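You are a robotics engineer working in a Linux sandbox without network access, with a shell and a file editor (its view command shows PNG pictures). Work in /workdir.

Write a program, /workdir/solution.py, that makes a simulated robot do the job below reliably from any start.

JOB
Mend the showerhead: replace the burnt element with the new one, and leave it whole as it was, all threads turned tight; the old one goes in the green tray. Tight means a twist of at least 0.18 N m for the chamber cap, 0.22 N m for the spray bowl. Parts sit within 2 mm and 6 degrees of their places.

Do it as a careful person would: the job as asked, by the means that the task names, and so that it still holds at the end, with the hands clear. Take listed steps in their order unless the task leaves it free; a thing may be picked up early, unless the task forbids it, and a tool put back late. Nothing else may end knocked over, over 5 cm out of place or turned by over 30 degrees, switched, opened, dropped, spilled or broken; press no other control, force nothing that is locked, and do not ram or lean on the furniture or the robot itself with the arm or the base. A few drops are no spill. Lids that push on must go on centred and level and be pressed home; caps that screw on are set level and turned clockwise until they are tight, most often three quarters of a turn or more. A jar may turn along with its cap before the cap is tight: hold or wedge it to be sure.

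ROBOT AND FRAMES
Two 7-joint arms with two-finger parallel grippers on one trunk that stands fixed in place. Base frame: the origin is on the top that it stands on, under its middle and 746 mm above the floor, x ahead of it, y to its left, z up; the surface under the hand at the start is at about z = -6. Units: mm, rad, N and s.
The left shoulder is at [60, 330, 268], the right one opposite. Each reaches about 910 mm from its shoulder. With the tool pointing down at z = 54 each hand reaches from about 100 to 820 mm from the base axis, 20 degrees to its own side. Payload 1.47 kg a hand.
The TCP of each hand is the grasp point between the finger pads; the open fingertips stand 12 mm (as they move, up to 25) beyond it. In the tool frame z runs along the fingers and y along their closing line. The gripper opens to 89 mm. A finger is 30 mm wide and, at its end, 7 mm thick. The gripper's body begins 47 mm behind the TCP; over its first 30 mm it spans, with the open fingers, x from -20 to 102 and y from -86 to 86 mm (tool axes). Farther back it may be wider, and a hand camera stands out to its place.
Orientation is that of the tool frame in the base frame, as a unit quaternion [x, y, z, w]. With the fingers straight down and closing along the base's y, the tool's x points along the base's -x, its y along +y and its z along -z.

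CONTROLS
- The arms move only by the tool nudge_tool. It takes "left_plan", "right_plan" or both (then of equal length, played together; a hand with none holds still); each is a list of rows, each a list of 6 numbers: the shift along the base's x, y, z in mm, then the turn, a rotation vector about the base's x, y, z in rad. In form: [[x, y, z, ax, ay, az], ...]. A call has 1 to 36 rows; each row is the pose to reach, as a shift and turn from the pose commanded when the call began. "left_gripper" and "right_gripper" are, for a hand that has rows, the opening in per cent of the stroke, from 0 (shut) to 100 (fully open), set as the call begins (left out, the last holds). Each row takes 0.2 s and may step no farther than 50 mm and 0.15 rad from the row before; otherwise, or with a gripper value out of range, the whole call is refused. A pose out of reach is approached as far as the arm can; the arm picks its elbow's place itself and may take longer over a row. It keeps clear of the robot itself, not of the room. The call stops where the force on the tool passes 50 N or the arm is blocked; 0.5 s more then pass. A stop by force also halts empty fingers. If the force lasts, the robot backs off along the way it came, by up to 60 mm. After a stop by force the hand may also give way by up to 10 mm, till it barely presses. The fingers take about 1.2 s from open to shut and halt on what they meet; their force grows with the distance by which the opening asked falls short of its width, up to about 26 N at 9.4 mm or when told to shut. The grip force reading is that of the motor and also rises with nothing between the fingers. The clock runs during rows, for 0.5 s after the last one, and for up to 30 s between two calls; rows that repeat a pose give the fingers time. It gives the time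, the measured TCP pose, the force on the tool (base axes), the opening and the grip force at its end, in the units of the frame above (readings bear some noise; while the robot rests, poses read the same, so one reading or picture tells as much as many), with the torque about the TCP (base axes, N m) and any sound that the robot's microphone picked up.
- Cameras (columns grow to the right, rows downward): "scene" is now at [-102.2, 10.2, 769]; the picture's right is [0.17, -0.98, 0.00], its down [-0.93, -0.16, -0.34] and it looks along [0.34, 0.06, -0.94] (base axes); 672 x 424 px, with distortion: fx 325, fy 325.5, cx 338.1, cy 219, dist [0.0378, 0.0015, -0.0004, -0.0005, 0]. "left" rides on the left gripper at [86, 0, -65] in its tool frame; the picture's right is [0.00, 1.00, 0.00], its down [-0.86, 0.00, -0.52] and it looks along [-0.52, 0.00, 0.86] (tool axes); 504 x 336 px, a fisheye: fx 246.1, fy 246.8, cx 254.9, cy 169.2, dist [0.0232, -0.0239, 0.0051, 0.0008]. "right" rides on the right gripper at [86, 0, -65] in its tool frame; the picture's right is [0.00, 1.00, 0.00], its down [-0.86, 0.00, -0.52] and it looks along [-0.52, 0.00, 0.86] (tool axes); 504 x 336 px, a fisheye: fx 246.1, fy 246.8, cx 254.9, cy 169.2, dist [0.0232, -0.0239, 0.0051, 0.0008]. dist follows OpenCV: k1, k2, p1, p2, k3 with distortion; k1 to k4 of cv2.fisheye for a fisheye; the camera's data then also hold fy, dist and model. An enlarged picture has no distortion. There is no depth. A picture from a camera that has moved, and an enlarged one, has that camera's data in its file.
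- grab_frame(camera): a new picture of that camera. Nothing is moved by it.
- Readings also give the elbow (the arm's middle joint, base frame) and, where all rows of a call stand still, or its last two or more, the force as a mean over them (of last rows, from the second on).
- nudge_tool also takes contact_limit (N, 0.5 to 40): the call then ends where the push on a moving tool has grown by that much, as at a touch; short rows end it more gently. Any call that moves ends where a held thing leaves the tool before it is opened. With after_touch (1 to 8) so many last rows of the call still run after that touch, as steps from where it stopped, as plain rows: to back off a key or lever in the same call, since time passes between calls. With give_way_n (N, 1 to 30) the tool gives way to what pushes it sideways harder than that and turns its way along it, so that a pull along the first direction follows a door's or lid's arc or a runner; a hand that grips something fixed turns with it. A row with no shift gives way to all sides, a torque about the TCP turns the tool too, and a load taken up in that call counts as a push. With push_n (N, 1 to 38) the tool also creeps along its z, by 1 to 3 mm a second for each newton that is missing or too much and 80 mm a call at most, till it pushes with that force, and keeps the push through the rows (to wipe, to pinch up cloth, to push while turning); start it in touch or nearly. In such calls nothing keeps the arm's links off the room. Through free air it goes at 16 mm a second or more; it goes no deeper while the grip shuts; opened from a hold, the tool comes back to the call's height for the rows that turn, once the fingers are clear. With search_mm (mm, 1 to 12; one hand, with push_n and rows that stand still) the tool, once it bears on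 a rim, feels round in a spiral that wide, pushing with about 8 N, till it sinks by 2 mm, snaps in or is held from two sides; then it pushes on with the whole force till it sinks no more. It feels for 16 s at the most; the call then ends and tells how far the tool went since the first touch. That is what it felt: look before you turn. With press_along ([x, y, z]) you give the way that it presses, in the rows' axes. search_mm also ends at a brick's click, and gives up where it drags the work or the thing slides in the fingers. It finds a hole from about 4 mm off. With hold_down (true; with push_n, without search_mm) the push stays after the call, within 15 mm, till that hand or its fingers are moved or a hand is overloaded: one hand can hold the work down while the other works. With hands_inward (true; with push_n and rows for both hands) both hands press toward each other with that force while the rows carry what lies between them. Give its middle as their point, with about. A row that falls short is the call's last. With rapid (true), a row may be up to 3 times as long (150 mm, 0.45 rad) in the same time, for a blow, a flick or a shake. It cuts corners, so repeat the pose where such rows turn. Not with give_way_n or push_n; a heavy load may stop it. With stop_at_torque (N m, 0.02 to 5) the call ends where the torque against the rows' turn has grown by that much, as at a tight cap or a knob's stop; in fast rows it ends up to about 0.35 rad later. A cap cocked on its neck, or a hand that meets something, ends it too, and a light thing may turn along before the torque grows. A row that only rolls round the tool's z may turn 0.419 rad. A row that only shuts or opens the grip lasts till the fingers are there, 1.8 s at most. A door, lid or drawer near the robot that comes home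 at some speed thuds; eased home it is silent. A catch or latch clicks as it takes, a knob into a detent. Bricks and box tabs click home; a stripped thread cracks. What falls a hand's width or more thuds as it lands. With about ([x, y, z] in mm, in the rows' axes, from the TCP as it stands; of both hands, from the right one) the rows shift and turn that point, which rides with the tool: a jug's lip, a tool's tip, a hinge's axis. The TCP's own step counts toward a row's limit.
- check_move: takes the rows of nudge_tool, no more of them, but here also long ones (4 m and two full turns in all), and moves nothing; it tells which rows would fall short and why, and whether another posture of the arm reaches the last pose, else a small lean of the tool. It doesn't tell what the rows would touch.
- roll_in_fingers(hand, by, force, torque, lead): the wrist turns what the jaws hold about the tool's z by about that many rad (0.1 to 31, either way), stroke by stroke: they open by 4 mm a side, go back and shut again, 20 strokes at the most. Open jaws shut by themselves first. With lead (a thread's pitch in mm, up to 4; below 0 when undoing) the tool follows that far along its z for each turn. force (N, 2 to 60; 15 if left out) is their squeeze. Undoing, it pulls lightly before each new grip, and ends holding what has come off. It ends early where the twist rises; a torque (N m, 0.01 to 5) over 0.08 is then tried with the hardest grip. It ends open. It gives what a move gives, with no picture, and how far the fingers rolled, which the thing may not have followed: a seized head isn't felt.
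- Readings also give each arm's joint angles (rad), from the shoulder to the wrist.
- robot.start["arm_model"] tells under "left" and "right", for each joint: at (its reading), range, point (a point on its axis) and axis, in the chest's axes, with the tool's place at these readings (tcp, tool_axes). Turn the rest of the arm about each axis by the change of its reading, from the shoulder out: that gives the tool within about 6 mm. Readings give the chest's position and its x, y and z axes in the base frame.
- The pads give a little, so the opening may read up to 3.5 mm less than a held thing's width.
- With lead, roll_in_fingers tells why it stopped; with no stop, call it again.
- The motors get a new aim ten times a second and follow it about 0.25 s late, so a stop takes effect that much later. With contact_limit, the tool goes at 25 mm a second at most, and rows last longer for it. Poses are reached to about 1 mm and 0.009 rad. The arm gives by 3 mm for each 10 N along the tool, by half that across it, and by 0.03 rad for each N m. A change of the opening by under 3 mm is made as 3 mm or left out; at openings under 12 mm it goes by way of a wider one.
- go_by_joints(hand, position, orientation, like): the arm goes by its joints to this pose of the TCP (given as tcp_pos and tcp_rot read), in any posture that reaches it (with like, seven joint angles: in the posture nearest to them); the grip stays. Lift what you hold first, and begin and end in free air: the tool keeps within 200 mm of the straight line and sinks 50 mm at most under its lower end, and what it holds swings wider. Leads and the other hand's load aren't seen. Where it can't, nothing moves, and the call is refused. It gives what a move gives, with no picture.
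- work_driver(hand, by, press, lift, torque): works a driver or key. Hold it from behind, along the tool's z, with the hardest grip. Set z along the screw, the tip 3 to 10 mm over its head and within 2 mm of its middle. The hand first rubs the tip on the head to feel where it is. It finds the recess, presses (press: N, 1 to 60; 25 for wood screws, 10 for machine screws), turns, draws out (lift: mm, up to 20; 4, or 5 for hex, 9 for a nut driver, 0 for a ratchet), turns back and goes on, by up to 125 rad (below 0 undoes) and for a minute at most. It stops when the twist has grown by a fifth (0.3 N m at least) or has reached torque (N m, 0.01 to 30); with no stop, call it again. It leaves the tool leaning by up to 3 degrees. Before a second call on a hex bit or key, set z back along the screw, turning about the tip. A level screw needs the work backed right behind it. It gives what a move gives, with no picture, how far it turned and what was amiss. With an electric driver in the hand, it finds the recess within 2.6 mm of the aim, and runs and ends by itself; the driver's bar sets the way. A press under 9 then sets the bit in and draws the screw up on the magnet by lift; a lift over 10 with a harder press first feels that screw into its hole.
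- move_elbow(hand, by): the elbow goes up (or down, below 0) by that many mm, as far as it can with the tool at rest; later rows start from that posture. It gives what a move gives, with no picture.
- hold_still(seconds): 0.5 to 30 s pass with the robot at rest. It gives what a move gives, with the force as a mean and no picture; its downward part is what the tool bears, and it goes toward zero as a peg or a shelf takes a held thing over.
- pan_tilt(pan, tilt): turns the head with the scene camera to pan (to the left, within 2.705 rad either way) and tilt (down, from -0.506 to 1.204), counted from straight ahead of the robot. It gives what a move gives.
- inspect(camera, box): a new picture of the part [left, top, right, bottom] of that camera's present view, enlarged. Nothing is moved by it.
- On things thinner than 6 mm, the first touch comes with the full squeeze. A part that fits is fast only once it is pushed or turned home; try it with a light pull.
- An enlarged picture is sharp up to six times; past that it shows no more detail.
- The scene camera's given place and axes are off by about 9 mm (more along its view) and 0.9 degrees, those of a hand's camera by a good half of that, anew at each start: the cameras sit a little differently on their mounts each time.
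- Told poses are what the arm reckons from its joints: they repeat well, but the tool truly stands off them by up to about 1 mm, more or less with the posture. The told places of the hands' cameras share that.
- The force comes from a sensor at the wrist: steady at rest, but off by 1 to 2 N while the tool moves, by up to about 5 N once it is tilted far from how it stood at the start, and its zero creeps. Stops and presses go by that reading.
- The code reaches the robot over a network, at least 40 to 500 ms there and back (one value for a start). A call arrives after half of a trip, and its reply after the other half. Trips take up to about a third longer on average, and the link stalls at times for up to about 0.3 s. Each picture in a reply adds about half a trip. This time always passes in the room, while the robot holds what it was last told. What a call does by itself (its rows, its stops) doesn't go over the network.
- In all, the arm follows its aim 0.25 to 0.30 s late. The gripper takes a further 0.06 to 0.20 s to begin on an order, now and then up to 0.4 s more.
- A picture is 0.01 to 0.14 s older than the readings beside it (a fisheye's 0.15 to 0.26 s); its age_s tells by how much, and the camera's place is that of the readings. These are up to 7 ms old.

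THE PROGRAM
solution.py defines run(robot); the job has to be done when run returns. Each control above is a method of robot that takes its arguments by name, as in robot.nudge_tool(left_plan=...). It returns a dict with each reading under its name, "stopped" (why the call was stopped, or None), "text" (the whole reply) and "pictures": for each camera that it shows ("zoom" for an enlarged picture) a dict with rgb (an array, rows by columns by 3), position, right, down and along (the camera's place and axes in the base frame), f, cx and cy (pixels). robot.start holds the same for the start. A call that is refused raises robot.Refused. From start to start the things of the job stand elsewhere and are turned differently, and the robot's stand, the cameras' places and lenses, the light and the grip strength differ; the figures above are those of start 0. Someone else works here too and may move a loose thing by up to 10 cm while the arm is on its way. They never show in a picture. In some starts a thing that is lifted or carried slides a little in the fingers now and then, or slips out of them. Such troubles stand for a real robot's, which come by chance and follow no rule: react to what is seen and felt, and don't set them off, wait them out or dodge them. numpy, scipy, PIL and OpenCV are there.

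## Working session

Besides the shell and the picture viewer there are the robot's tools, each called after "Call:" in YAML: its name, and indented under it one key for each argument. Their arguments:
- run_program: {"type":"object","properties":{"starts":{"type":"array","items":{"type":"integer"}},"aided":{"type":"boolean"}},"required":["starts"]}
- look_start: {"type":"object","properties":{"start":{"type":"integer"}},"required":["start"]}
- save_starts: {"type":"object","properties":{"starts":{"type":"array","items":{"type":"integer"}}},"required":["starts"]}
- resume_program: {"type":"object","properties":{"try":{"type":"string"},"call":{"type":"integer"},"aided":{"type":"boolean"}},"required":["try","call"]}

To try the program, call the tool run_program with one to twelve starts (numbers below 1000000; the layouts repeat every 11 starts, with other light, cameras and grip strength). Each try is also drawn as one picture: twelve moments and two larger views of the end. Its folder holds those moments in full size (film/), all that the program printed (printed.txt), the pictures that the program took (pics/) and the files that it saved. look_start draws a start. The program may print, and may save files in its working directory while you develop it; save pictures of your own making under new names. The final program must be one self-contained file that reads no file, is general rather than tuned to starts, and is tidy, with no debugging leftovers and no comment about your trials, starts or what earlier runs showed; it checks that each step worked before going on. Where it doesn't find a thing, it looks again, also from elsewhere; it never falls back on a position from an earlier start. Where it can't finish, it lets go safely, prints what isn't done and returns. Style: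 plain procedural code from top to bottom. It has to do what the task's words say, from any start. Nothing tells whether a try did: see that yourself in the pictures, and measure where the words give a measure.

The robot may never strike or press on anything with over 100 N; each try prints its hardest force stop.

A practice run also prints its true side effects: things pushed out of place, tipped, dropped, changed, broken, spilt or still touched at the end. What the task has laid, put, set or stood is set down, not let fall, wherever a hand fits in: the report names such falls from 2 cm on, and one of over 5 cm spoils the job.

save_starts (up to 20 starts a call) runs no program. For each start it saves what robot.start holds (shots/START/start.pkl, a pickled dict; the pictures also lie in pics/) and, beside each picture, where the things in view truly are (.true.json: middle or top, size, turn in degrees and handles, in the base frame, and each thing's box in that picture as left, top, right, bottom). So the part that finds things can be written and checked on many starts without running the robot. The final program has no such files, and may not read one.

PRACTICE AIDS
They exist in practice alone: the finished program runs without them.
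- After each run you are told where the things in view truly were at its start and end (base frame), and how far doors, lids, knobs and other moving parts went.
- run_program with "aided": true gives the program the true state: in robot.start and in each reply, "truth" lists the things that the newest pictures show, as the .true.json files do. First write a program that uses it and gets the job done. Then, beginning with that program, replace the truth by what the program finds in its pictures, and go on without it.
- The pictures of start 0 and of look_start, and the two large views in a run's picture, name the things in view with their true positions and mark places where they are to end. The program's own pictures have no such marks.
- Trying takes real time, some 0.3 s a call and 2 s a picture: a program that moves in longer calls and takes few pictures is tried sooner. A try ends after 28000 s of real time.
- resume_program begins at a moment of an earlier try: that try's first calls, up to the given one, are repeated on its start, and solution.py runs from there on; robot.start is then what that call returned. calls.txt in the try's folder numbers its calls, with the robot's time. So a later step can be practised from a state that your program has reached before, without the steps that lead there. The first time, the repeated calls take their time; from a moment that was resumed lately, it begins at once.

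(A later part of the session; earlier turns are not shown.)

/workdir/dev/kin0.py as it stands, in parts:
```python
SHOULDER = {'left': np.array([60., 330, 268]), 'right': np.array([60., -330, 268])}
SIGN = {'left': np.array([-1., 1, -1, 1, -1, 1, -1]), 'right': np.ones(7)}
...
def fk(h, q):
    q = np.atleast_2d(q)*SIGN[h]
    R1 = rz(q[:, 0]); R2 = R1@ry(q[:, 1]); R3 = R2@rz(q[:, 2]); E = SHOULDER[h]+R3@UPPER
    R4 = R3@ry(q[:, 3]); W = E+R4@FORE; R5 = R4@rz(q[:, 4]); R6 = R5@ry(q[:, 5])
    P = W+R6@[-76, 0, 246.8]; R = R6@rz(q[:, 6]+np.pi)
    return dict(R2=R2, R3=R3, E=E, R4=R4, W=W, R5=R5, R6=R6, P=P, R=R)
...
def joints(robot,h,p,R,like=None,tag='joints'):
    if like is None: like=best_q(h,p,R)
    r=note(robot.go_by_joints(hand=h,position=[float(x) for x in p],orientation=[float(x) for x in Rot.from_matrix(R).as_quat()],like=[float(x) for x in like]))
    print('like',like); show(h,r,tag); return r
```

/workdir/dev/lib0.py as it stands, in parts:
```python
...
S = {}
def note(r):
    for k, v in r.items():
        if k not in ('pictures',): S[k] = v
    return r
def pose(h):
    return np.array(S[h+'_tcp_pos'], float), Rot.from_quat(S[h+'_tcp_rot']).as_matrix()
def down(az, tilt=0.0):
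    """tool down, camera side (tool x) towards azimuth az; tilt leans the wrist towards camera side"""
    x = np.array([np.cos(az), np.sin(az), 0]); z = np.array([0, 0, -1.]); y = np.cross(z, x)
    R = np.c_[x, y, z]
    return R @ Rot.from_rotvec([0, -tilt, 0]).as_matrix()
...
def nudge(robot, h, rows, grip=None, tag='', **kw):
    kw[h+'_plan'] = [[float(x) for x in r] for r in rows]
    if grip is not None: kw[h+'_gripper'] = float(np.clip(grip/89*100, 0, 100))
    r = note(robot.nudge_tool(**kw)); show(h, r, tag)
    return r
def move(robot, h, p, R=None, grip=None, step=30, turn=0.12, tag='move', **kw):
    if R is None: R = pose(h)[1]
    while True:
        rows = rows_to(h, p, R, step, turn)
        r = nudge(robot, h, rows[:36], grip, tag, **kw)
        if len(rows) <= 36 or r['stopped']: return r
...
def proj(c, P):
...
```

Call:
run_program:
  starts: [0,1,2,3,4,5,6,7,8,9,10,11]
  aided: true

```text
start 0: the program crashed; ended at 19 s after 16 calls; force stops 0; side effects: none; picture: runs/014_start0/film.png
truly, at the start (base frame, mm): showerhead body middle [184.0, 90.0, 25.0], turned -102.0 degrees; new element middle [287.0, 79.0, 25.0], turned -155.0 degrees; spray bowl middle [176.0, 53.0, 84.0], turned -102.0 degrees; green tray top [107.0, -146.0, -2.0], turned -124.0 degrees; showerhead leaflet middle [458.0, 41.0, 127.0], turned -102.0 degrees; small wooden block middle [236.0, -103.0, 1.0], turned -97.0 degrees; tray middle [107.0, -146.0, 8.0], turned -124.0 degrees
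truly, at the end (base frame, mm): showerhead body middle [184.0, 90.0, 25.0], turned -102.0 degrees; new element middle [287.0, 79.0, 25.0], turned -155.0 degrees; spray bowl middle [176.0, 53.0, 84.0], turned -102.0 degrees; green tray top [107.0, -146.0, -2.0], turned -124.0 degrees; small wooden block middle [236.0, -103.0, 1.0], turned -97.0 degrees; showerhead leaflet middle [458.0, 41.0, 127.0], turned -102.0 degrees; tray middle [107.0, -146.0, 8.0], turned -124.0 degrees
like [-0.567 -0.555 -0.02   2.053 -0.01   1.643  0.013]
like [-0.627 -0.555  0.02   2.053  0.01   1.643 -0.013]
 0.017, 2.053, 0.01, 1.642, -0.016]
right_elbow: [-27.9, -264.8, 545.1]
chest position: [-0.1, -0.1, 268.0]
chest axes: [[1.0, 0.0, 0.0], [0.0, 1.0, 0.0], [0.0, 0.0, 1.0]]
head pan, tilt: [0.0, 1.148] dict_keys([])
like [ 1.289 -1.287 -0.636  2.637  0.012  1.378  2.021]
like [ 0.483 -0.707  0.009  2.352  0.006  1.497  0.49 ]
Traceback (most recent call last):
  File "solution.py", line 139, in run
    joints(robot,'right',[300,-50,380],down(np.radians(90),-2.0))
    ~~~~~~^^^^^^^^^^^^^^^^^^^^^^^^^^^^^^^^^^^^^^^^^^^^^^^^^^^^^^^
  File "solution.py", line 118, in joints
    r=note(robot.go_by_joints(hand=h,position=[float(x) for x in p],orientation=[float(x) for x in Rot.from_matrix(R).as_quat()],like=[float(x) for x in like]))
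           ~~~~~~~~~~~~~~~~~~^^^^^^^^^^^^^^^^^^^^^^^^^^^^^^^^^^^^^^^^^^^^^^^^^^^^^^^^^^^^^^^^^^^^^^^^^^^^^^^^^^^^^^^^^^^^^^^^^^^^^^^^^^^^^^^^^^^^^^^^^^^^^^^^^^
Refused: it found no way there; nothing moved

start 1: the program ran to its end; ended at 13 s after 11 calls; force stops 0; side effects: none; picture: runs/014_start1/film.png
truly, at the start (base frame, mm): showerhead body middle [159.0, 169.0, 29.0], turned -87.0 degrees; new element middle [149.0, -9.0, 29.0], turned -130.0 degrees; spray bowl middle [162.0, 130.0, 87.0], turned -87.0 degrees; green tray top [42.0, -146.0, 2.0], turned -136.0 degrees; showerhead leaflet middle [465.0, 109.0, 130.0], turned -105.0 degrees; small wooden block middle [224.0, -88.0, 5.0], turned -97.0 degrees
truly, at the end (base frame, mm): showerhead body middle [159.0, 169.0, 29.0], turned -87.0 degrees; new element middle [149.0, -9.0, 29.0], turned -130.0 degrees; spray bowl middle [162.0, 130.0, 87.0], turned -87.0 degrees; green tray top [42.0, -146.0, 2.0], turned -136.0 degrees
like [-0.567 -0.555 -0.02   2.053 -0.01   1.643  0.013]
like [-0.627 -0.555  0.02   2.053  0.01   1.643 -0.013]
7, 0.026, 2.056, 0.014, 1.639, -0.016]
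right_elbow: [-27.9, -263.1, 544.0]
chest position: [0.0, 0.2, 268.0]
chest axes: [[1.0, 0.0, 0.0], [0.0, 1.0, 0.0], [0.0, 0.0, 1.0]]
head pan, tilt: [0.0, 1.15] dict_keys([])
11.920140504837036

start 2: the program ran to its end; ended at 13 s after 11 calls; force stops 0; side effects: none; picture: runs/014_start2/film.png
truly, at the start (base frame, mm): showerhead body middle [137.0, 131.0, 24.0], turned -102.0 degrees; new element middle [341.0, -84.0, 24.0], turned 23.0 degrees; spray bowl middle [129.0, 94.0, 83.0], turned -102.0 degrees; green tray top [60.0, -163.0, -3.0], turned -120.0 degrees; showerhead leaflet middle [439.0, 200.0, 126.0], turned -97.0 degrees; small wooden block middle [233.0, -58.0, 0.0], turned -92.0 degrees
truly, at the end (base frame, mm): showerhead body middle [137.0, 131.0, 24.0], turned -102.0 degrees; new element middle [341.0, -84.0, 24.0], turned 23.0 degrees; spray bowl middle [129.0, 94.0, 83.0], turned -102.0 degrees; green tray top [60.0, -163.0, -3.0], turned -120.0 degrees
like [-0.567 -0.555 -0.02   2.053 -0.01   1.643  0.013]
like [-0.627 -0.555  0.02   2.053  0.01   1.643 -0.013]
.033, 2.051, 0.019, 1.644, -0.023]
right_elbow: [-26.0, -263.1, 544.8]
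chest position: [-0.1, 0.1, 267.9]
chest axes: [[1.0, 0.0, 0.0], [0.0, 1.0, 0.0], [0.0, 0.0, 1.0]]
head pan, tilt: [-0.002, 1.15] dict_keys([])
12.829031944274902

start 3: the program ran to its end; ended at 12 s after 11 calls; force stops 0; side effects: none; picture: runs/014_start3/film.png
truly, at the start (base frame, mm): showerhead body middle [125.0, 134.0, 27.0], turned -89.0 degrees; new element middle [141.0, -9.0, 27.0], turned -161.0 degrees; spray bowl middle [126.0, 96.0, 86.0], turned -89.0 degrees; green tray top [8.0, -147.0, 0.0], turned -94.0 degrees; showerhead leaflet middle [460.0, 124.0, 129.0], turned -100.0 degrees; small wooden block middle [204.0, -76.0, 3.0], turned -96.0 degrees
truly, at the end (base frame, mm): showerhead body middle [125.0, 134.0, 27.0], turned -89.0 degrees; new element middle [141.0, -9.0, 27.0], turned -161.0 degrees; spray bowl middle [126.0, 96.0, 86.0], turned -89.0 degrees; green tray top [8.0, -147.0, 0.0], turned -94.0 degrees
like [-0.567 -0.555 -0.02   2.053 -0.01   1.643  0.013]
like [-0.627 -0.555  0.02   2.053  0.01   1.643 -0.013]
.019, 2.056, 0.012, 1.641, -0.017]
right_elbow: [-29.2, -264.0, 544.1]
chest position: [-0.1, 0.0, 267.8]
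chest axes: [[1.0, 0.0, 0.0], [0.0, 1.0, 0.0], [0.0, 0.0, 1.0]]
head pan, tilt: [-0.002, 1.15] dict_keys([])
13.480784177780151

start 4: the program ran to its end; ended at 12 s after 11 calls; force stops 0; side effects: none; picture: runs/014_start4/film.png
truly, at the start (base frame, mm): showerhead body middle [223.0, 275.0, 25.0], turned -137.0 degrees; new element middle [370.0, -56.0, 25.0], turned -91.0 degrees; spray bowl middle [194.0, 249.0, 83.0], turned -137.0 degrees; green tray top [139.0, -124.0, -2.0], turned -92.0 degrees; showerhead leaflet middle [484.0, 226.0, 126.0], turned -95.0 degrees; small wooden block middle [246.0, 11.0, 1.0], turned -96.0 degrees; tray middle [139.0, -124.0, 8.0], turned -92.0 degrees
truly, at the end (base frame, mm): showerhead body middle [223.0, 275.0, 25.0], turned -137.0 degrees; new element middle [370.0, -56.0, 25.0], turned -91.0 degrees; spray bowl middle [194.0, 249.0, 83.0], turned -137.0 degrees; green tray top [139.0, -124.0, -2.0], turned -92.0 degrees
like [-0.567 -0.555 -0.02   2.053 -0.01   1.643  0.013]
like [-0.627 -0.555  0.02   2.053  0.01   1.643 -0.013]
, 0.017, 2.054, 0.012, 1.644, -0.017]
right_elbow: [-29.0, -264.8, 544.8]
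chest position: [0.2, 0.1, 268.0]
chest axes: [[1.0, 0.0, 0.0], [0.0, 1.0, 0.0], [0.0, 0.0, 1.0]]
head pan, tilt: [0.0, 1.152] dict_keys([])
13.63260817527771

start 5: the program ran to its end; ended at 14 s after 11 calls; force stops 0; side effects: none; picture: runs/014_start5/film.png
truly, at the start (base frame, mm): showerhead body middle [172.0, 202.0, 24.0], turned -88.0 degrees; new element middle [44.0, 118.0, 24.0], turned -129.0 degrees; spray bowl middle [174.0, 164.0, 82.0], turned -88.0 degrees; green tray top [86.0, -144.0, -3.0], turned -62.0 degrees; showerhead leaflet middle [424.0, 138.0, 125.0], turned -78.0 degrees; small wooden block middle [205.0, -11.0, 0.0], turned -96.0 degrees
truly, at the end (base frame, mm): showerhead body middle [172.0, 202.0, 24.0], turned -88.0 degrees; new element middle [44.0, 118.0, 24.0], turned -129.0 degrees; spray bowl middle [174.0, 164.0, 82.0], turned -88.0 degrees; green tray top [86.0, -144.0, -3.0], turned -62.0 degrees
like [-0.567 -0.555 -0.02   2.053 -0.01   1.643  0.013]
like [-0.627 -0.555  0.02   2.053  0.01   1.643 -0.013]
024, 2.053, 0.014, 1.644, -0.016]
right_elbow: [-28.1, -264.0, 544.9]
chest position: [-0.0, 0.0, 268.0]
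chest axes: [[1.0, 0.0, 0.0], [0.0, 1.0, 0.0], [0.0, 0.0, 1.0]]
head pan, tilt: [-0.002, 1.148] dict_keys([])
11.895617008209229

start 6: the program ran to its end; ended at 12 s after 11 calls; force stops 0; side effects: none; picture: runs/014_start6/film.png
truly, at the start (base frame, mm): showerhead body middle [176.0, 152.0, 27.0], turned -60.0 degrees; new element middle [178.0, 2.0, 27.0], turned 89.0 degrees; spray bowl middle [195.0, 118.0, 85.0], turned -60.0 degrees; green tray top [50.0, -175.0, 0.0], turned -119.0 degrees; showerhead leaflet middle [443.0, -52.0, 128.0], turned -92.0 degrees; small wooden block middle [236.0, -142.0, 3.0], turned -93.0 degrees
truly, at the end (base frame, mm): showerhead body middle [176.0, 152.0, 27.0], turned -60.0 degrees; new element middle [178.0, 2.0, 27.0], turned 89.0 degrees; spray bowl middle [195.0, 118.0, 85.0], turned -60.0 degrees; green tray top [50.0, -175.0, 0.0], turned -119.0 degrees
like [-0.567 -0.555 -0.02   2.053 -0.01   1.643  0.013]
like [-0.627 -0.555  0.02   2.053  0.01   1.643 -0.013]
.019, 2.054, 0.014, 1.641, -0.017]
right_elbow: [-27.9, -264.0, 545.0]
chest position: [-0.0, 0.0, 268.1]
chest axes: [[1.0, 0.0, 0.0], [0.0, 1.0, 0.0], [0.0, 0.0, 1.0]]
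head pan, tilt: [0.002, 1.152] dict_keys([])
10.697487115859985

start 7: the program ran to its end; ended at 12 s after 11 calls; force stops 0; side effects: none; picture: runs/014_start7/film.png
truly, at the start (base frame, mm): showerhead body middle [165.0, 142.0, 30.0], turned -52.0 degrees; new element middle [104.0, -15.0, 30.0], turned 155.0 degrees; spray bowl middle [189.0, 111.0, 89.0], turned -52.0 degrees; green tray top [74.0, -152.0, 3.0], turned -104.0 degrees; showerhead leaflet middle [388.0, 128.0, 132.0], turned -88.0 degrees; small wooden block middle [213.0, -25.0, 6.0], turned -88.0 degrees
truly, at the end (base frame, mm): showerhead body middle [165.0, 142.0, 30.0], turned -52.0 degrees; new element middle [104.0, -15.0, 30.0], turned 155.0 degrees; spray bowl middle [189.0, 111.0, 89.0], turned -52.0 degrees; green tray top [74.0, -152.0, 3.0], turned -104.0 degrees
like [-0.567 -0.555 -0.02   2.053 -0.01   1.643  0.013]
like [-0.627 -0.555  0.02   2.053  0.01   1.643 -0.013]
5, 0.03, 2.054, 0.012, 1.641, -0.017]
right_elbow: [-27.2, -263.0, 545.0]
chest position: [-0.1, 0.1, 267.9]
chest axes: [[1.0, 0.0, 0.0], [0.0, 1.0, 0.0], [0.0, 0.0, 1.0]]
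head pan, tilt: [0.0, 1.15] dict_keys([])
11.795728206634521

start 8: the program ran to its end; ended at 14 s after 11 calls; force stops 0; side effects: none; picture: runs/014_start8/film.png
truly, at the start (base frame, mm): showerhead body middle [104.0, 179.0, 31.0], turned -88.0 degrees; new element middle [193.0, 37.0, 31.0], turned 49.0 degrees; spray bowl middle [106.0, 140.0, 89.0], turned -88.0 degrees; green tray top [85.0, -127.0, 4.0], turned -86.0 degrees; showerhead leaflet middle [385.0, 37.0, 132.0], turned -85.0 degrees
truly, at the end (base frame, mm): showerhead body middle [104.0, 179.0, 31.0], turned -88.0 degrees; new element middle [193.0, 37.0, 31.0], turned 49.0 degrees; spray bowl middle [106.0, 140.0, 89.0], turned -88.0 degrees; green tray top [85.0, -127.0, 4.0], turned -86.0 degrees
like [-0.567 -0.555 -0.02   2.053 -0.01   1.643  0.013]
like [-0.627 -0.555  0.02   2.053  0.01   1.643 -0.013]
0.026, 2.051, 0.016, 1.644, -0.019]
right_elbow: [-27.1, -264.0, 545.1]
chest position: [0.2, 0.1, 268.0]
chest axes: [[1.0, 0.0, 0.0], [0.0, 1.0, 0.0], [0.0, 0.0, 1.0]]
head pan, tilt: [-0.002, 1.15] dict_keys([])
11.854806661605835

start 9: the program ran to its end; ended at 14 s after 11 calls; force stops 0; side effects: none; picture: runs/014_start9/film.png
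truly, at the start (base frame, mm): showerhead body middle [122.0, -173.0, 26.0], turned -91.0 degrees; new element middle [229.0, -469.0, 26.0], turned 48.0 degrees; spray bowl middle [121.0, -211.0, 84.0], turned -91.0 degrees; green tray top [90.0, -531.0, -1.0], turned -89.0 degrees; showerhead leaflet middle [433.0, -107.0, 127.0], turned -78.0 degrees
truly, at the end (base frame, mm): showerhead body middle [122.0, -173.0, 26.0], turned -91.0 degrees; new element middle [229.0, -469.0, 26.0], turned 48.0 degrees; spray bowl middle [121.0, -211.0, 84.0], turned -91.0 degrees; green tray top [90.0, -531.0, -1.0], turned -89.0 degrees; small wooden block middle [209.0, -362.0, 2.0], turned -94.0 degrees
like [-0.627 -0.555  0.02   2.053  0.01   1.643 -0.013]
like [-0.567 -0.555 -0.02   2.053 -0.01   1.643  0.013]
26, 2.051, 0.017, 1.644, -0.021]
right_elbow: [-27.1, -263.0, 544.8]
chest position: [-0.1, -0.1, 268.0]
chest axes: [[1.0, 0.0, 0.0], [0.0, 1.0, 0.0], [0.0, 0.0, 1.0]]
head pan, tilt: [-0.002, 1.148] dict_keys([])
14.008998394012451

start 10: the program ran to its end; ended at 16 s after 11 calls; force stops 0; side effects: none; picture: runs/014_start10/film.png
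truly, at the start (base frame, mm): showerhead body middle [147.0, -132.0, 24.0], turned 90.0 degrees; new element middle [140.0, 18.0, 24.0], turned 32.0 degrees; spray bowl middle [147.0, -93.0, 82.0], turned 90.0 degrees; green tray top [193.0, 136.0, -3.0], turned 55.0 degrees
truly, at the end (base frame, mm): showerhead body middle [147.0, -132.0, 24.0], turned 90.0 degrees; new element middle [140.0, 18.0, 24.0], turned 32.0 degrees; spray bowl middle [147.0, -93.0, 82.0], turned 90.0 degrees; green tray top [193.0, 136.0, -3.0], turned 55.0 degrees
like [-0.627 -0.555  0.02   2.053  0.01   1.643 -0.013]
like [-0.567 -0.555 -0.02   2.053 -0.01   1.643  0.013]
0.019, 2.056, 0.012, 1.641, -0.014]
right_elbow: [-28.9, -264.0, 544.1]
chest position: [0.1, -0.2, 267.9]
chest axes: [[1.0, 0.0, 0.0], [0.0, 1.0, 0.0], [0.0, 0.0, 1.0]]
head pan, tilt: [0.002, 1.15] dict_keys([])
12.147888898849487

start 11: the program ran to its end; ended at 13 s after 11 calls; force stops 0; side effects: none; picture: runs/014_start11/film.png
truly, at the start (base frame, mm): showerhead body middle [184.0, 90.0, 25.0], turned -102.0 degrees; new element middle [287.0, 79.0, 25.0], turned -155.0 degrees; spray bowl middle [176.0, 53.0, 83.0], turned -102.0 degrees; green tray top [107.0, -146.0, -2.0], turned -124.0 degrees; showerhead leaflet middle [458.0, 41.0, 126.0], turned -102.0 degrees; small wooden block middle [236.0, -103.0, 1.0], turned -97.0 degrees; tray middle [107.0, -146.0, 8.0], turned -124.0 degrees
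truly, at the end (base frame, mm): showerhead body middle [184.0, 90.0, 25.0], turned -102.0 degrees; new element middle [287.0, 79.0, 25.0], turned -155.0 degrees; spray bowl middle [176.0, 53.0, 83.0], turned -102.0 degrees; green tray top [107.0, -146.0, -2.0], turned -124.0 degrees
like [-0.567 -0.555 -0.02   2.053 -0.01   1.643  0.013]
like [-0.627 -0.555  0.02   2.053  0.01   1.643 -0.013]
0.026, 2.054, 0.014, 1.642, -0.014]
right_elbow: [-28.0, -264.0, 545.4]
chest position: [-0.1, -0.1, 267.9]
chest axes: [[1.0, 0.0, 0.0], [0.0, 1.0, 0.0], [0.0, 0.0, 1.0]]
head pan, tilt: [0.0, 1.148] dict_keys([])
14.200135707855225
```

```bash
cd /workdir; ls runs; ls runs/014_start0/pics/*.png
```

```text
002_start1
003_start8
004_start0
005_start0
006_start0
007_start0
008_start0
009_start0
010_start0
011_start0
012_start0
013_start0
014_start0
014_start1
014_start10
014_start11
014_start2
014_start3
014_start4
014_start5
014_start6
014_start7
014_start8
014_start9
runs/014_start0/pics/000_left.png
runs/014_start0/pics/000_right.png
runs/014_start0/pics/000_scene.png
runs/014_start0/pics/007_scene.png
runs/014_start0/pics/008_left.png
runs/014_start0/pics/009_right.png
runs/014_start0/pics/010_zoom.png
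runs/014_start0/pics/011_zoom.png
runs/014_start0/pics/012_zoom.png
runs/014_start0/pics/014_right.png
runs/014_start0/pics/016_scene.png
```

```bash
cd /workdir && mkdir -p src && cat > src/10_geometry.py <<'E'
# ---------------------------------------------------------------- geometry

def wrap(angle, period=2 * np.pi):
    return (angle + period / 2) % period - period / 2


def unit(v):
    return v / np.maximum(np.linalg.norm(v, axis=-1, keepdims=True), 1e-9)


def rot_z(angle):
    a = np.asarray(angle, float)
    c, s, o = np.cos(a), np.sin(a), np.zeros_like(a)
    return np.stack([c, -s, o, s, c, o, o, o, o + 1], -1).reshape(a.shape + (3, 3))


def rot_y(angle):
    a = np.asarray(angle, float)
    c, s, o = np.cos(a), np.sin(a), np.zeros_like(a)
    return np.stack([c, o, s, o, o + 1, o, -s, o, c], -1).reshape(a.shape + (3, 3))


def frame(position=(0, 0, 0), axes=np.eye(3)):
    T = np.eye(4)
    T[:3, :3], T[:3, 3] = axes, position
    return T


def upright(x, y, z, yaw=0.0):
    return frame((x, y, z), rot_z(yaw))


def pointing_down(position, azimuth):
    """Tool pose with the fingers down and the camera's side toward the azimuth."""
    return frame(position, rot_z(azimuth) @ np.diag([1.0, -1.0, -1.0]))


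def from_step(step):
    """Frame from a shift and a rotation vector."""
    return frame(step[:3], Rotation.from_rotvec(step[3:]).as_matrix())


def to_step(T):
    return np.r_[T[:3, 3], Rotation.from_matrix(T[:3, :3]).as_rotvec()]


def step_between(A, B):
    """The shift and turn, in base axes, that lead from pose A to pose B."""
    return np.r_[B[:3, 3] - A[:3, 3], Rotation.from_matrix(B[:3, :3] @ A[:3, :3].T).as_rotvec()]


def raised(T, height):
    return frame((0, 0, height)) @ T


def apply(T, points):
    return np.asarray(points, float) @ T[:3, :3].T + T[:3, 3]


def yaw_of(T):
    return np.arctan2(T[1, 0], T[0, 0])


def tilt_of(T):
    return np.arccos(np.clip(T[2, 2], -1, 1))


def apart(A, B):
    """Level distance between two poses."""
    return np.linalg.norm(A[:2, 3] - B[:2, 3])


E
cat > dev/ov.py <<'E'
exec(open('dev/lib0.py').read()); exec(open('dev/kin0.py').read())
import json
def load(p):
    c={k:(np.array(v) if isinstance(v,list) else v) for k,v in json.load(open(p+'.json')).items()}; return c,cv2.imread(p+'.png')
def balls(h,q,op=89):
    f={k:v[0] for k,v in fk(h,q).items()}; B=[]
    S_=SHOULDER[h]
    for z in (30,110,190): B.append((*S_[:2],z,65))
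    for R,o,L in ((f['R2'],S_,[(0,-20,0,65),(0,70,0,62),(0,60,80,62),(0,10,150,58)]),(f['R3'],S_,[(10,0,220,55),(52,25,293,55)]),
       (f['R4'],f['E'],[(0,-65,0,52),(-50,-55,60,52),(-77,-10,130,50),(-77,0,200,48)]),(f['R5'],f['W'],[(0,10,-80,48),(0,45,0,45)]),(f['R6'],f['W'],[(0,-20,0,45),(-76,0,0,48),(-76,0,60,45)]),
       (f['R'],f['P'],[(0,0,-130,45),(0,20,-85,35),(0,-20,-85,35),(92,-30,-76,20),(92,0,-76,20),(92,30,-76,20)]+[(0,s*(op/2+a),z,r) for s in (1,-1) for a,z,r in ((4,8,16),(10,-18,18),(24,-45,22))])):
        for l in L: B.append((*(o+R@l[:3]),l[3]))
    return np.array(B)
def draw(p,Q,sc=1.5):
    c,im=load(p); im=cv2.resize(im,None,fx=sc,fy=sc,interpolation=cv2.INTER_CUBIC)
    for h,q in Q.items():
        for b in balls(h,q):
            d=b[:3]-c['position']
            if d@c['along']<b[3]*1.2: continue
            e1=np.cross(d,[0.1,0.2,1]); e1/=np.linalg.norm(e1); e2=np.cross(d,e1); e2/=np.linalg.norm(e2)
            a=np.linspace(0,6.28,24)[:,None]; uv=proj(c,b[:3]+b[3]*(np.cos(a)*e1+np.sin(a)*e2))*sc
            cv2.polylines(im,[uv.astype(np.int32)],True,(0,0,255),1)
    return im
if __name__=='__main__':
    D='runs/014_start0/pics/'
    a=draw(D+'000_scene',dict(left=[1.251, -0.689, -0.527, 2.161, -0.326, 1.6, -2.321],right=[0.63, -0.173, 0.063, 1.911, 0.01, 1.403, -2.452]))
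    Q=dict(left=[-0.567,-0.555,-0.02,2.053,-0.01,1.643,0.013],right=[1.289,-1.287,-0.636,2.637,0.012,1.378,2.021])
    b=draw('runs/005_start0/pics/015_scene',dict(left=[0.45,0.05,-0.079,2.503,0.381,1.329,1.519],right=[1.26,-0.219,0.016,2.302,0.004,1.058,-0.088]))
    c=draw(D+'014_right',dict(left=Q['left']),2); 
    d=draw(D+'016_scene',Q)
    o=np.zeros((636+672,2016,3),np.uint8); o[:636,:1008]=a; o[:636,1008:]=b; o[636:,:1008]=c; o[636:1272,1008:]=d
    cv2.imwrite('pics/a.png',o)
E
python3 dev/ov.py
```

```text
(no output)
```

View /workdir/pics/a.png

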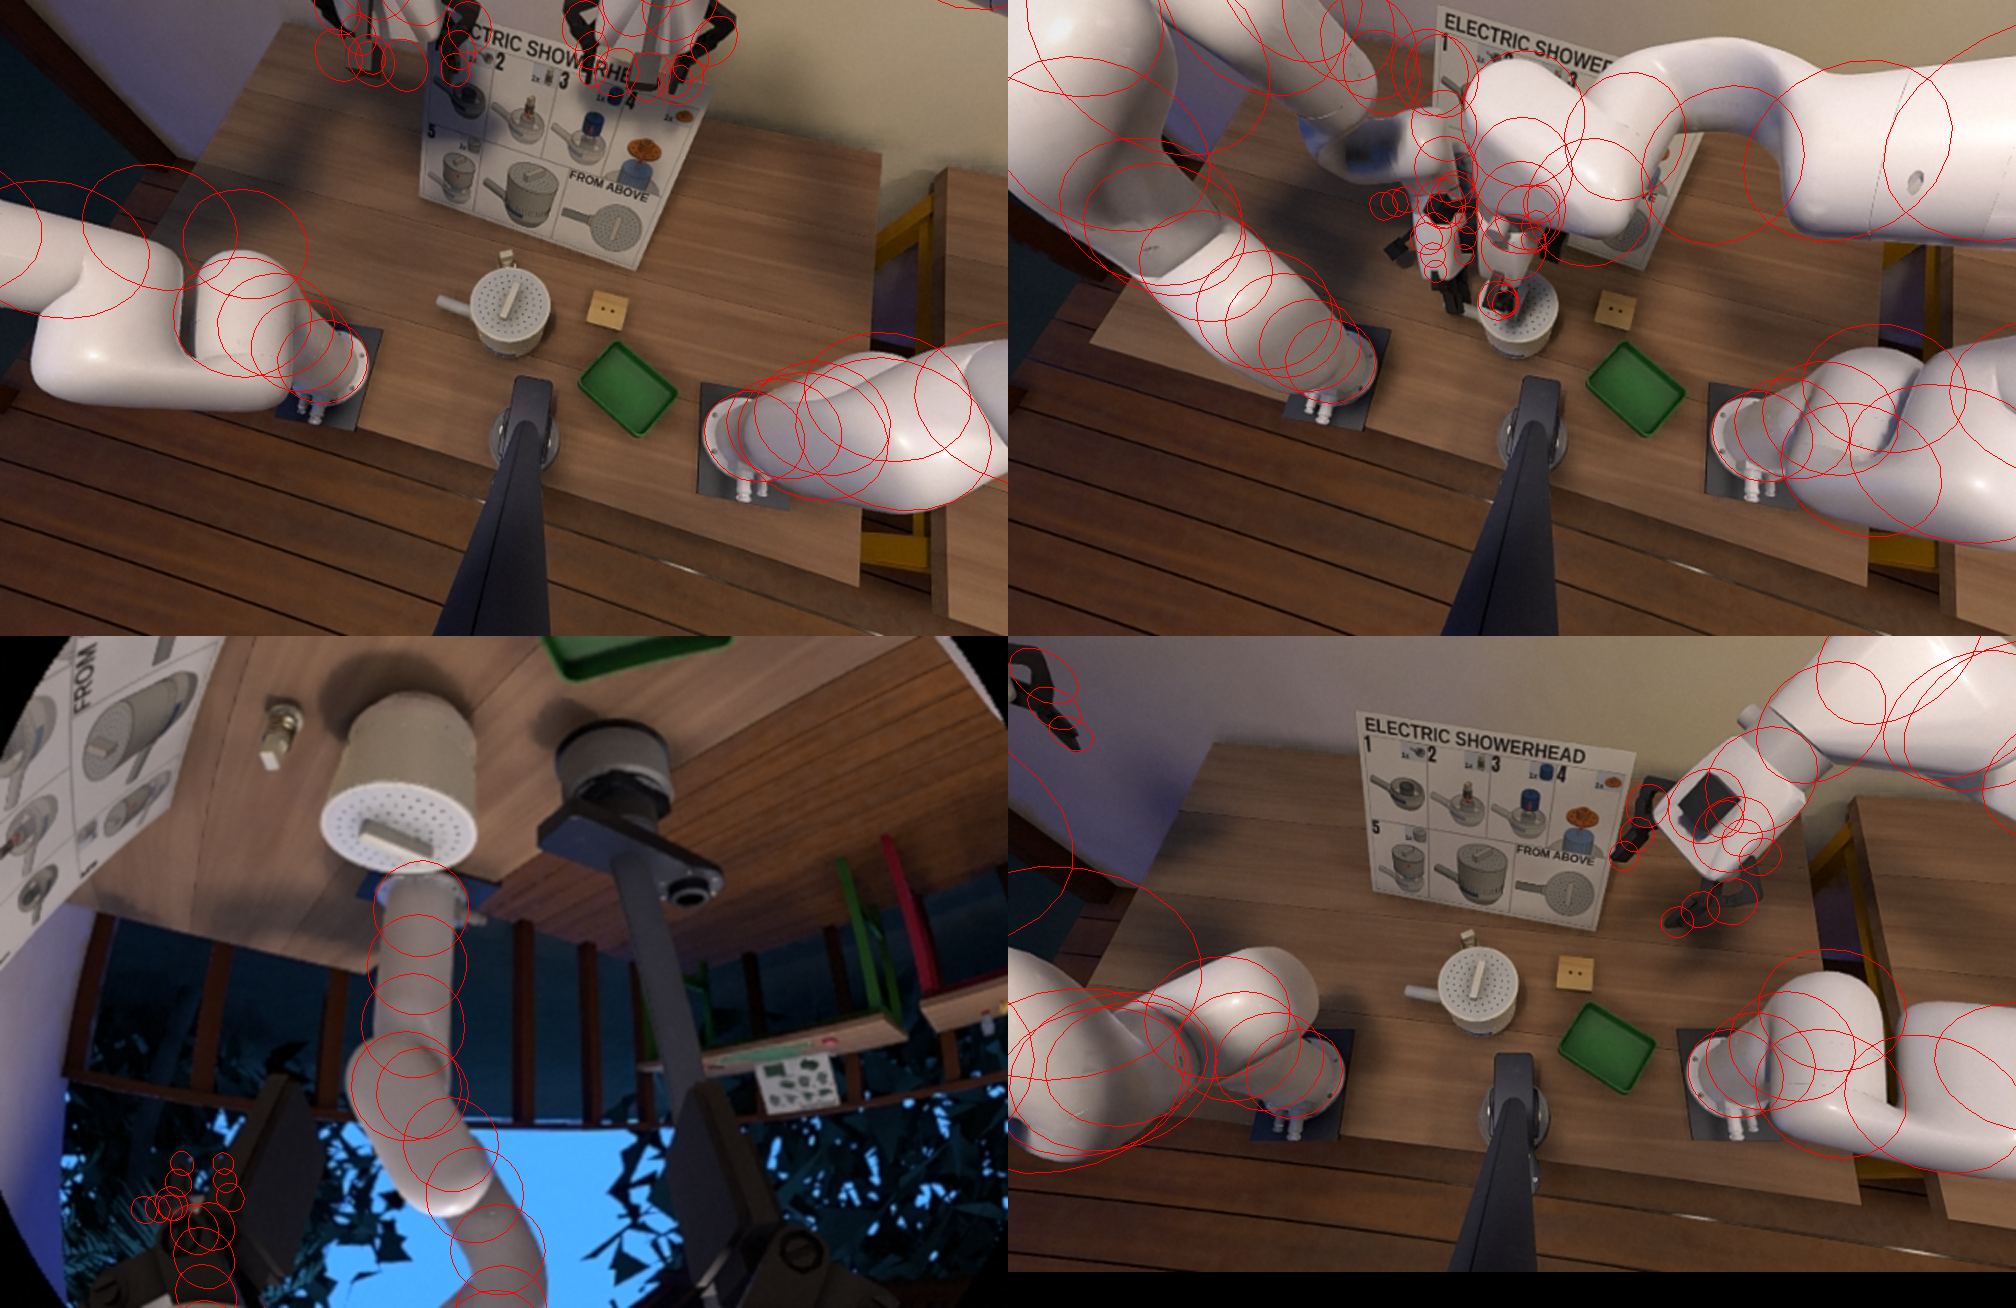

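```bash
cd /workdir && cat > dev/e12.py <<'E'
def planar(h,p,rel):
    d=np.array(p,float)-SHOULDER[h]; R=down(np.arctan2(d[1],d[0])+rel); return p,R
def goq(robot,h,q):
    f=fk(h,q); joints(robot,h,f['P'][0],f['R'][0],q)
def run(robot):
    note(robot.start); out=[]
    def snap(r):
        for c in r['pictures'].values(): out.append((c,{h:S[h+'_joint angles'] for h in SIGN},{h:S[h+'_gripper_width'] for h in SIGN}))
    for h,s in (('left',1),('right',-1)):
        p,R=pose(h); move(robot,h,[p[0],p[1],410])
        joints(robot,h,*planar(h,[310,s*500,400],0))
    # left camera looks level along -y from y = 330
    R=down(np.radians(-90),-2.1)
    goq(robot,'left',[-0.567,-0.555,0,2.053,0,0.5,0])
    R=down(np.radians(90),1.03); 
    joints(robot,'left',[260,240,400],R)
    joints(robot,'right',[260,-30,380],down(np.radians(0)))
    snap(robot.inspect(camera='left',box=[126,40,378,292]))
    joints(robot,'right',[260,-30,380],down(np.radians(90)))
    snap(robot.inspect(camera='left',box=[126,40,378,292]))
    nudge(robot,'right',[[0]*6],grip=12)
    snap(robot.inspect(camera='left',box=[126,40,378,292]))
    joints(robot,'right',[260,-30,200],down(np.radians(90)))
    snap(robot.grab_frame(camera='scene'))
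    snap(robot.grab_frame(camera='left'))
    joints(robot,'right',[200,-150,330],down(np.radians(-60),0.7))
    snap(robot.inspect(camera='right',box=[230,0,430,200]))
    joints(robot,'right',[0,-130,200],down(np.radians(90),0))
    joints(robot,'right',[0,-130,200],down(np.radians(-30),0))
    snap(robot.grab_frame(camera='right'))
    pickle.dump(out,open('snaps.pkl','wb'))
E
cat dev/lib0.py dev/kin0.py dev/e12.py | sed 's/^def show(h, r, tag=.*/&\n    return/' > solution.py
```

```text
(no output)
```

Call:
run_program:
  starts: [3]
  aided: true

```text
start 3: the program ran to its end; ended at 34 s after 20 calls; force stops 0; side effects: none; picture: runs/015_start3/film.png
truly, at the start (base frame, mm): showerhead body middle [125.0, 134.0, 27.0], turned -89.0 degrees; new element middle [141.0, -9.0, 27.0], turned -161.0 degrees; spray bowl middle [126.0, 96.0, 86.0], turned -89.0 degrees; green tray top [8.0, -147.0, 0.0], turned -94.0 degrees; showerhead leaflet middle [460.0, 124.0, 129.0], turned -100.0 degrees; small wooden block middle [204.0, -76.0, 3.0], turned -96.0 degrees
truly, at the end (base frame, mm): showerhead body middle [125.0, 134.0, 27.0], turned -89.0 degrees; new element middle [141.0, -9.0, 27.0], turned -161.0 degrees; spray bowl middle [126.0, 96.0, 86.0], turned -89.0 degrees; green tray top [8.0, -147.0, 0.0], turned -94.0 degrees; tray middle [8.0, -147.0, 10.0], turned -94.0 degrees; small wooden block middle [204.0, -76.0, 3.0], turned -96.0 degrees; showerhead leaflet middle [460.0, 124.0, 129.0], turned -100.0 degrees
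like [-0.567 -0.555 -0.02   2.053 -0.01   1.643  0.013]
like [-0.627 -0.555  0.02   2.053  0.01   1.643 -0.013]
like [-0.567, -0.555, 0, 2.053, 0, 0.5, 0]
like [ 0.827 -1.45  -0.71   2.597  0.161  1.348  2.071]
like [ 1.013 -0.381 -0.023  1.981 -0.009  1.541  0.992]
like [ 0.976 -0.381  0.005  1.981  0.002  1.541 -0.59 ]
like [ 0.976 -0.337  0.006  2.464  0.002  1.014 -0.59 ]
like [ 1.289 -1.287 -0.636  2.637  0.012  1.378  2.021]
like [ 1.859 -0.997  0.003  2.86   0.003  1.279  0.289]
like [ 1.878 -0.997 -0.013  2.86  -0.012  1.279  2.397]
```

```bash
cd /workdir && cat > dev/ov2.py <<'E'
exec(open('dev/lib0.py').read()); exec(open('dev/kin0.py').read())
import glob
def balls(h,q,op=89):
    f={k:v[0] for k,v in fk(h,q).items()}; B=[]
    S_=SHOULDER[h]; m=np.array([1,SIGN[h][0],1])
    for z in (30,110,190): B.append((*S_[:2],z,62))
    for R,o,L in ((f['R2'],S_,[(0,-15,0,62),(0,65,0,58),(0,65,80,58),(0,55,140,58),(0,0,150,55)]),(f['R3'],S_,[(10,0,220,55),(52,25,293,55)]),
       (f['R4'],f['E'],[(0,-65,0,52),(-50,-55,60,52),(-77,-10,130,50),(-77,0,200,48)]),(f['R5'],f['W'],[(0,-15,-100,45),(0,-55,-55,35),(0,-55,0,40)]),(f['R6'],f['W'],[(0,15,0,45),(-76,0,0,45),(-76,0,60,45)]),
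       (f['R'],f['P'],[(0,0,-130,45),(0,20,-90,35),(0,-20,-90,35),(55,0,-80,22),(90,0,-70,24)]+[(0,s*(op/2+a),z,r) for s in (1,-1) for a,z,r in ((4,8,16),(10,-18,18),(24,-45,22))])):
        for l in L: B.append((*(o+R@(m*l[:3])),l[3]))
    return np.array(B)
ims=[]
for c,Q,W in pickle.load(open(sorted(glob.glob('runs/*/snaps.pkl'))[-1],'rb')):
    sc=504/c['rgb'].shape[0]; im=cv2.resize(c['rgb'][...,::-1],None,fx=sc,fy=sc)
    for h,q in Q.items():
        for b in balls(h,q,W[h]):
            d=b[:3]-c['position']
            if d@c['along']<b[3]*1.2 or np.linalg.norm(d)<150: continue
            e1=np.cross(d,[0.1,0.2,1]); e1/=np.linalg.norm(e1); e2=np.cross(d,e1); e2/=np.linalg.norm(e2)
            a=np.linspace(0,6.28,24)[:,None]; uv=proj(c,b[:3]+b[3]*(np.cos(a)*e1+np.sin(a)*e2))*sc
            cv2.polylines(im,[uv.astype(np.int32)],True,(0,0,255),1)
    for lo,hi in (((-50,-50,0),(50,50,100)),((-110,-28,95),(72,28,125)),((-25,-20,125),(15,20,700))):
        C=np.array([[(lo,hi)[i>>k&1][k] for k in range(3)] for i in range(8)],float)
        for i in range(8):
            for k in range(3):
                if not i>>k&1:
                    P=np.linspace(C[i],C[i|1<<k],20); P=P[(P-c['position'])@c['along']>60]
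                    if len(P): cv2.polylines(im,[(proj(c,P)*sc).astype(np.int32)],False,(0,255,0),1)
    ims.append(im)
r1=np.hstack(ims[:3]+ims[5:6]); r2=np.hstack(ims[3:5]+ims[6:]); w=max(r1.shape[1],r2.shape[1])
o=np.zeros((1008,w,3),np.uint8); o[:504,:r1.shape[1]]=r1; o[504:,:r2.shape[1]]=r2; cv2.imwrite('pics/a.png',cv2.resize(o,None,fx=.85,fy=.85,interpolation=cv2.INTER_AREA))
E
python3 dev/ov2.py
```

```text
(no output)
```

View /workdir/pics/a.png

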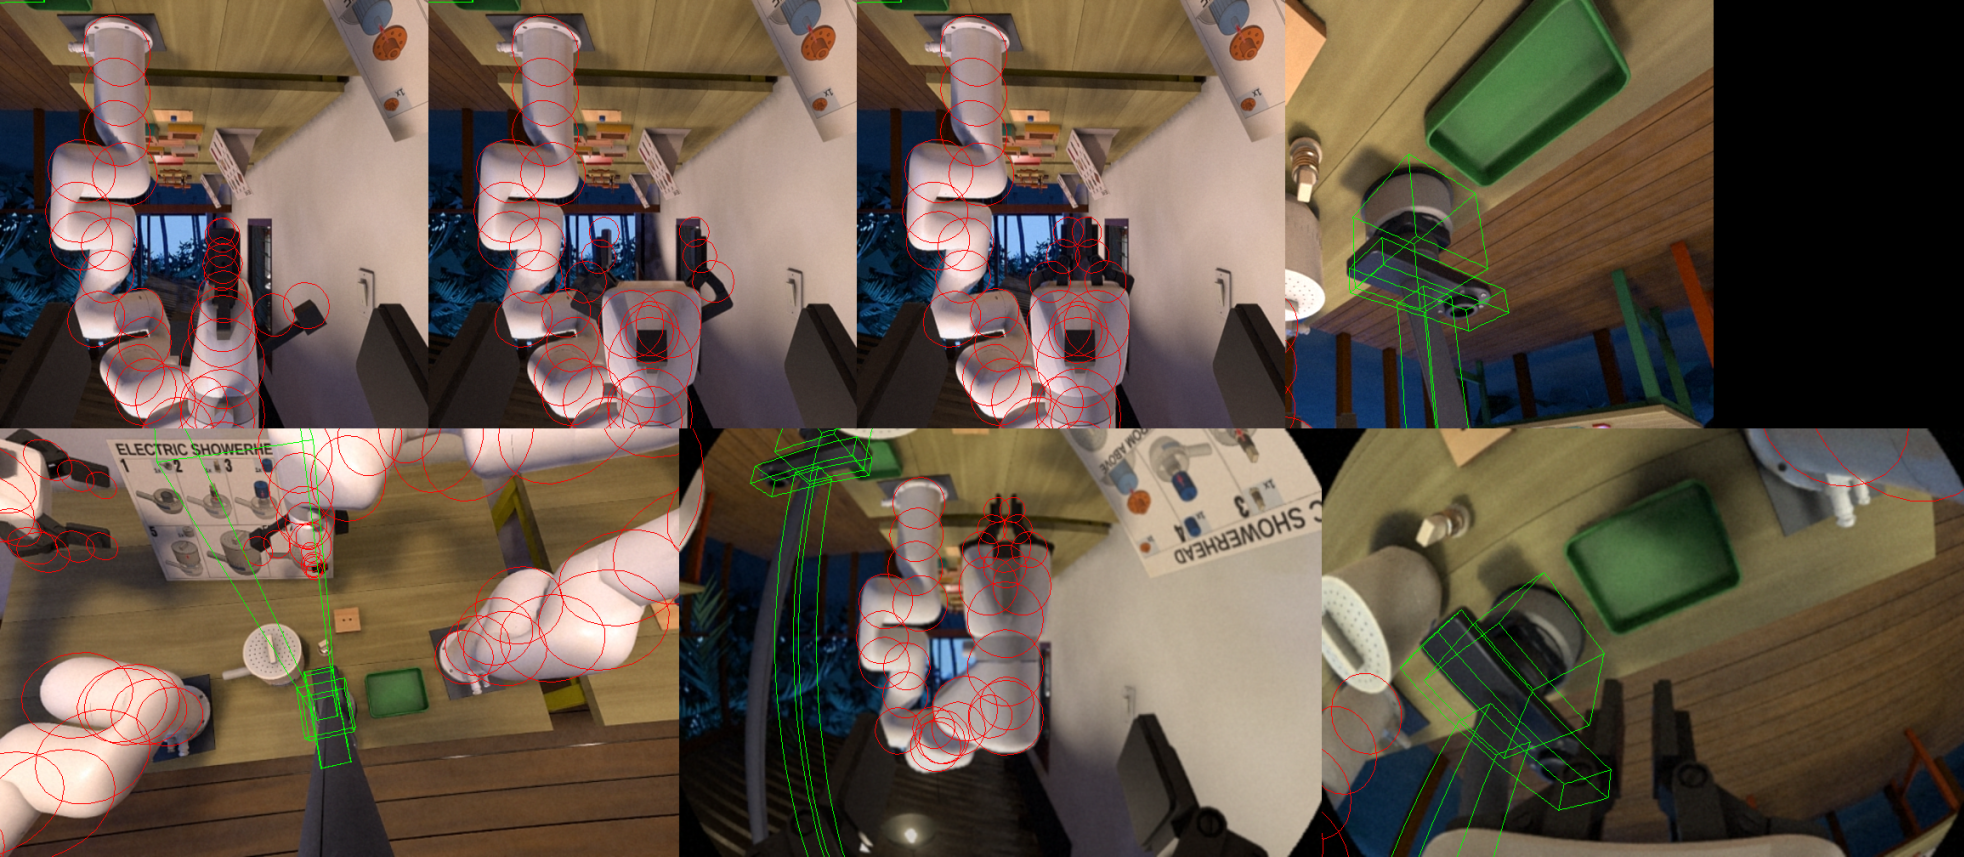

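```bash
cd /workdir && cat > dev/m1.py <<'E'
exec(open('dev/lib0.py').read())
import json
def load(p):
    c={k:(np.array(v) if isinstance(v,list) else v) for k,v in json.load(open(p+'.json')).items()}; return c,cv2.imread(p+'.png')
c,im=load('runs/003_start8/pics/005_zoom')
s=0.2; g=np.arange(-70,70,s); X,Y=np.meshgrid(g,g)
yaw=np.radians(-88); R=np.array([[np.cos(yaw),-np.sin(yaw)],[np.sin(yaw),np.cos(yaw)]])
def ray(c,uv): return c['along']+(uv[0]-c['cx'])/c['f']*c['right']+(uv[1]-c['cy'])/c['f']*c['down']
d=ray(c,(381,196)); o=c['position']+d*(120-c['position'][2])/d[2]
P=np.c_[np.c_[X.ravel(),Y.ravel()]@R.T+o[:2],np.full(X.size,120)]
uv=proj(c,P).astype(np.float32).reshape(*X.shape,2); w=cv2.remap(im,uv[...,0],uv[...,1],cv2.INTER_CUBIC)
b=w[...,0]
n,l,st,ce=cv2.connectedComponentsWithStats((b<75).astype(np.uint8))
k=(st[:,4]>30)&(st[:,4]<200); D=ce[k]*s-70; print(len(D),np.sqrt(np.median(st[k,4])/np.pi)*2*s)
r=np.linalg.norm(D,axis=1); m=D[r>40].mean(0); D-=m; r=np.linalg.norm(D,axis=1); a=np.degrees(np.arctan2(D[:,1],D[:,0]))
for lo in (10,20,30,40):
    k=(r>lo)&(r<lo+10); print(k.sum(),r[k].mean().round(2),r[k].std().round(2),np.sort(a[k]).round(0))
an=np.radians(np.arange(20,160,5)); rr=np.arange(50,65,.1)
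prof=np.mean([cv2.remap(b.astype(np.float32),((m[0]+70+rr*np.cos(t))/s).astype(np.float32)[None],((m[1]+70+rr*np.sin(t))/s).astype(np.float32)[None],cv2.INTER_LINEAR)[0] for t in an],0)
print('edge',rr[np.argmin(np.gradient(prof))])
# leaflet corners
c,im=load('runs/003_start8/pics/001_zoom')
pts=np.array([(75,21),(594,96),(464,407),(75,340)],float)
for H in (280,290,297,305):
    obj=np.array([(-210,H,0),(210,H,0),(210,0,0),(-210,0,0)],float); K=np.array([[c['f'],0,c['cx']],[0,c['f'],c['cy']],[0,0,1]])
    ok,rv,tv=cv2.solvePnP(obj,pts,K,None); e=cv2.projectPoints(obj,rv,tv,K,None)[0][:,0]-pts
    W=(obj@cv2.Rodrigues(rv)[0].T+tv.T)@np.array([c['right'],c['down'],c['along']])+c['position']
    y=np.radians(-85); print(H,np.abs(e).max().round(2),((W-[385,37,0])@Rot.from_rotvec([0,0,y]).as_matrix()).round(0).tolist())
Hm=cv2.getPerspectiveTransform(pts.astype(np.float32),np.array([(-210,297),(210,297),(210,0),(-210,0)],np.float32))
q=np.array([(84,64),(201,83),(319,100),(439,117),(566,136),(83,217),(185,233),(506,285),(339,258),(82,336),(174,353),(316,378),(459,399)],np.float32)
print(cv2.perspectiveTransform(q[None],Hm)[0].round(0).tolist())
E
python3 dev/m1.py
```

```text
80 2.123032733700184
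7 14.97 2.74 [-133.  -53.  -20.   14.   40.   65.  168.]
16 25.39 2.68 [-162. -149. -128. -105.  -80.  -56.  -34.  -14.    6.   26.   62.   80.  123.  144.  156.  175.]
20 35.7 2.24 [-167. -141. -126. -109.  -92.  -74.  -57.  -41.  -26.    3.   19.   34.   44.   61.   77.  107.  122.  138.  162.  177.]
20 46.0 2.93 [-170. -156. -116. -108.  -77.  -57.  -11.    2.   15.   27.   48.   61.   73.   85.  110.  122.  135.  148.  165.  178.]
edge 52.70000000000004
280 8.49 [[-211.0, 67.0, 282.0], [209.0, 65.0, 280.0], [208.0, -92.0, 49.0], [-212.0, -90.0, 50.0]]
290 4.33 [[-211.0, 68.0, 282.0], [209.0, 65.0, 282.0], [208.0, -87.0, 35.0], [-212.0, -84.0, 35.0]]
297 1.58 [[-211.0, 67.0, 283.0], [209.0, 64.0, 284.0], [208.0, -83.0, 26.0], [-212.0, -80.0, 25.0]]
305 1.52 [[-211.0, 67.0, 284.0], [209.0, 63.0, 286.0], [208.0, -78.0, 15.0], [-212.0, -75.0, 14.0]]
[[-202.0, 267.0], [-101.0, 265.0], [-1.0, 266.0], [98.0, 266.0], [201.0, 266.0], [-202.0, 136.0], [-102.0, 136.0], [202.0, 136.0], [46.0, 136.0], [-202.0, 6.0], [-101.0, 5.0], [53.0, 4.0], [202.0, 8.0]]
```

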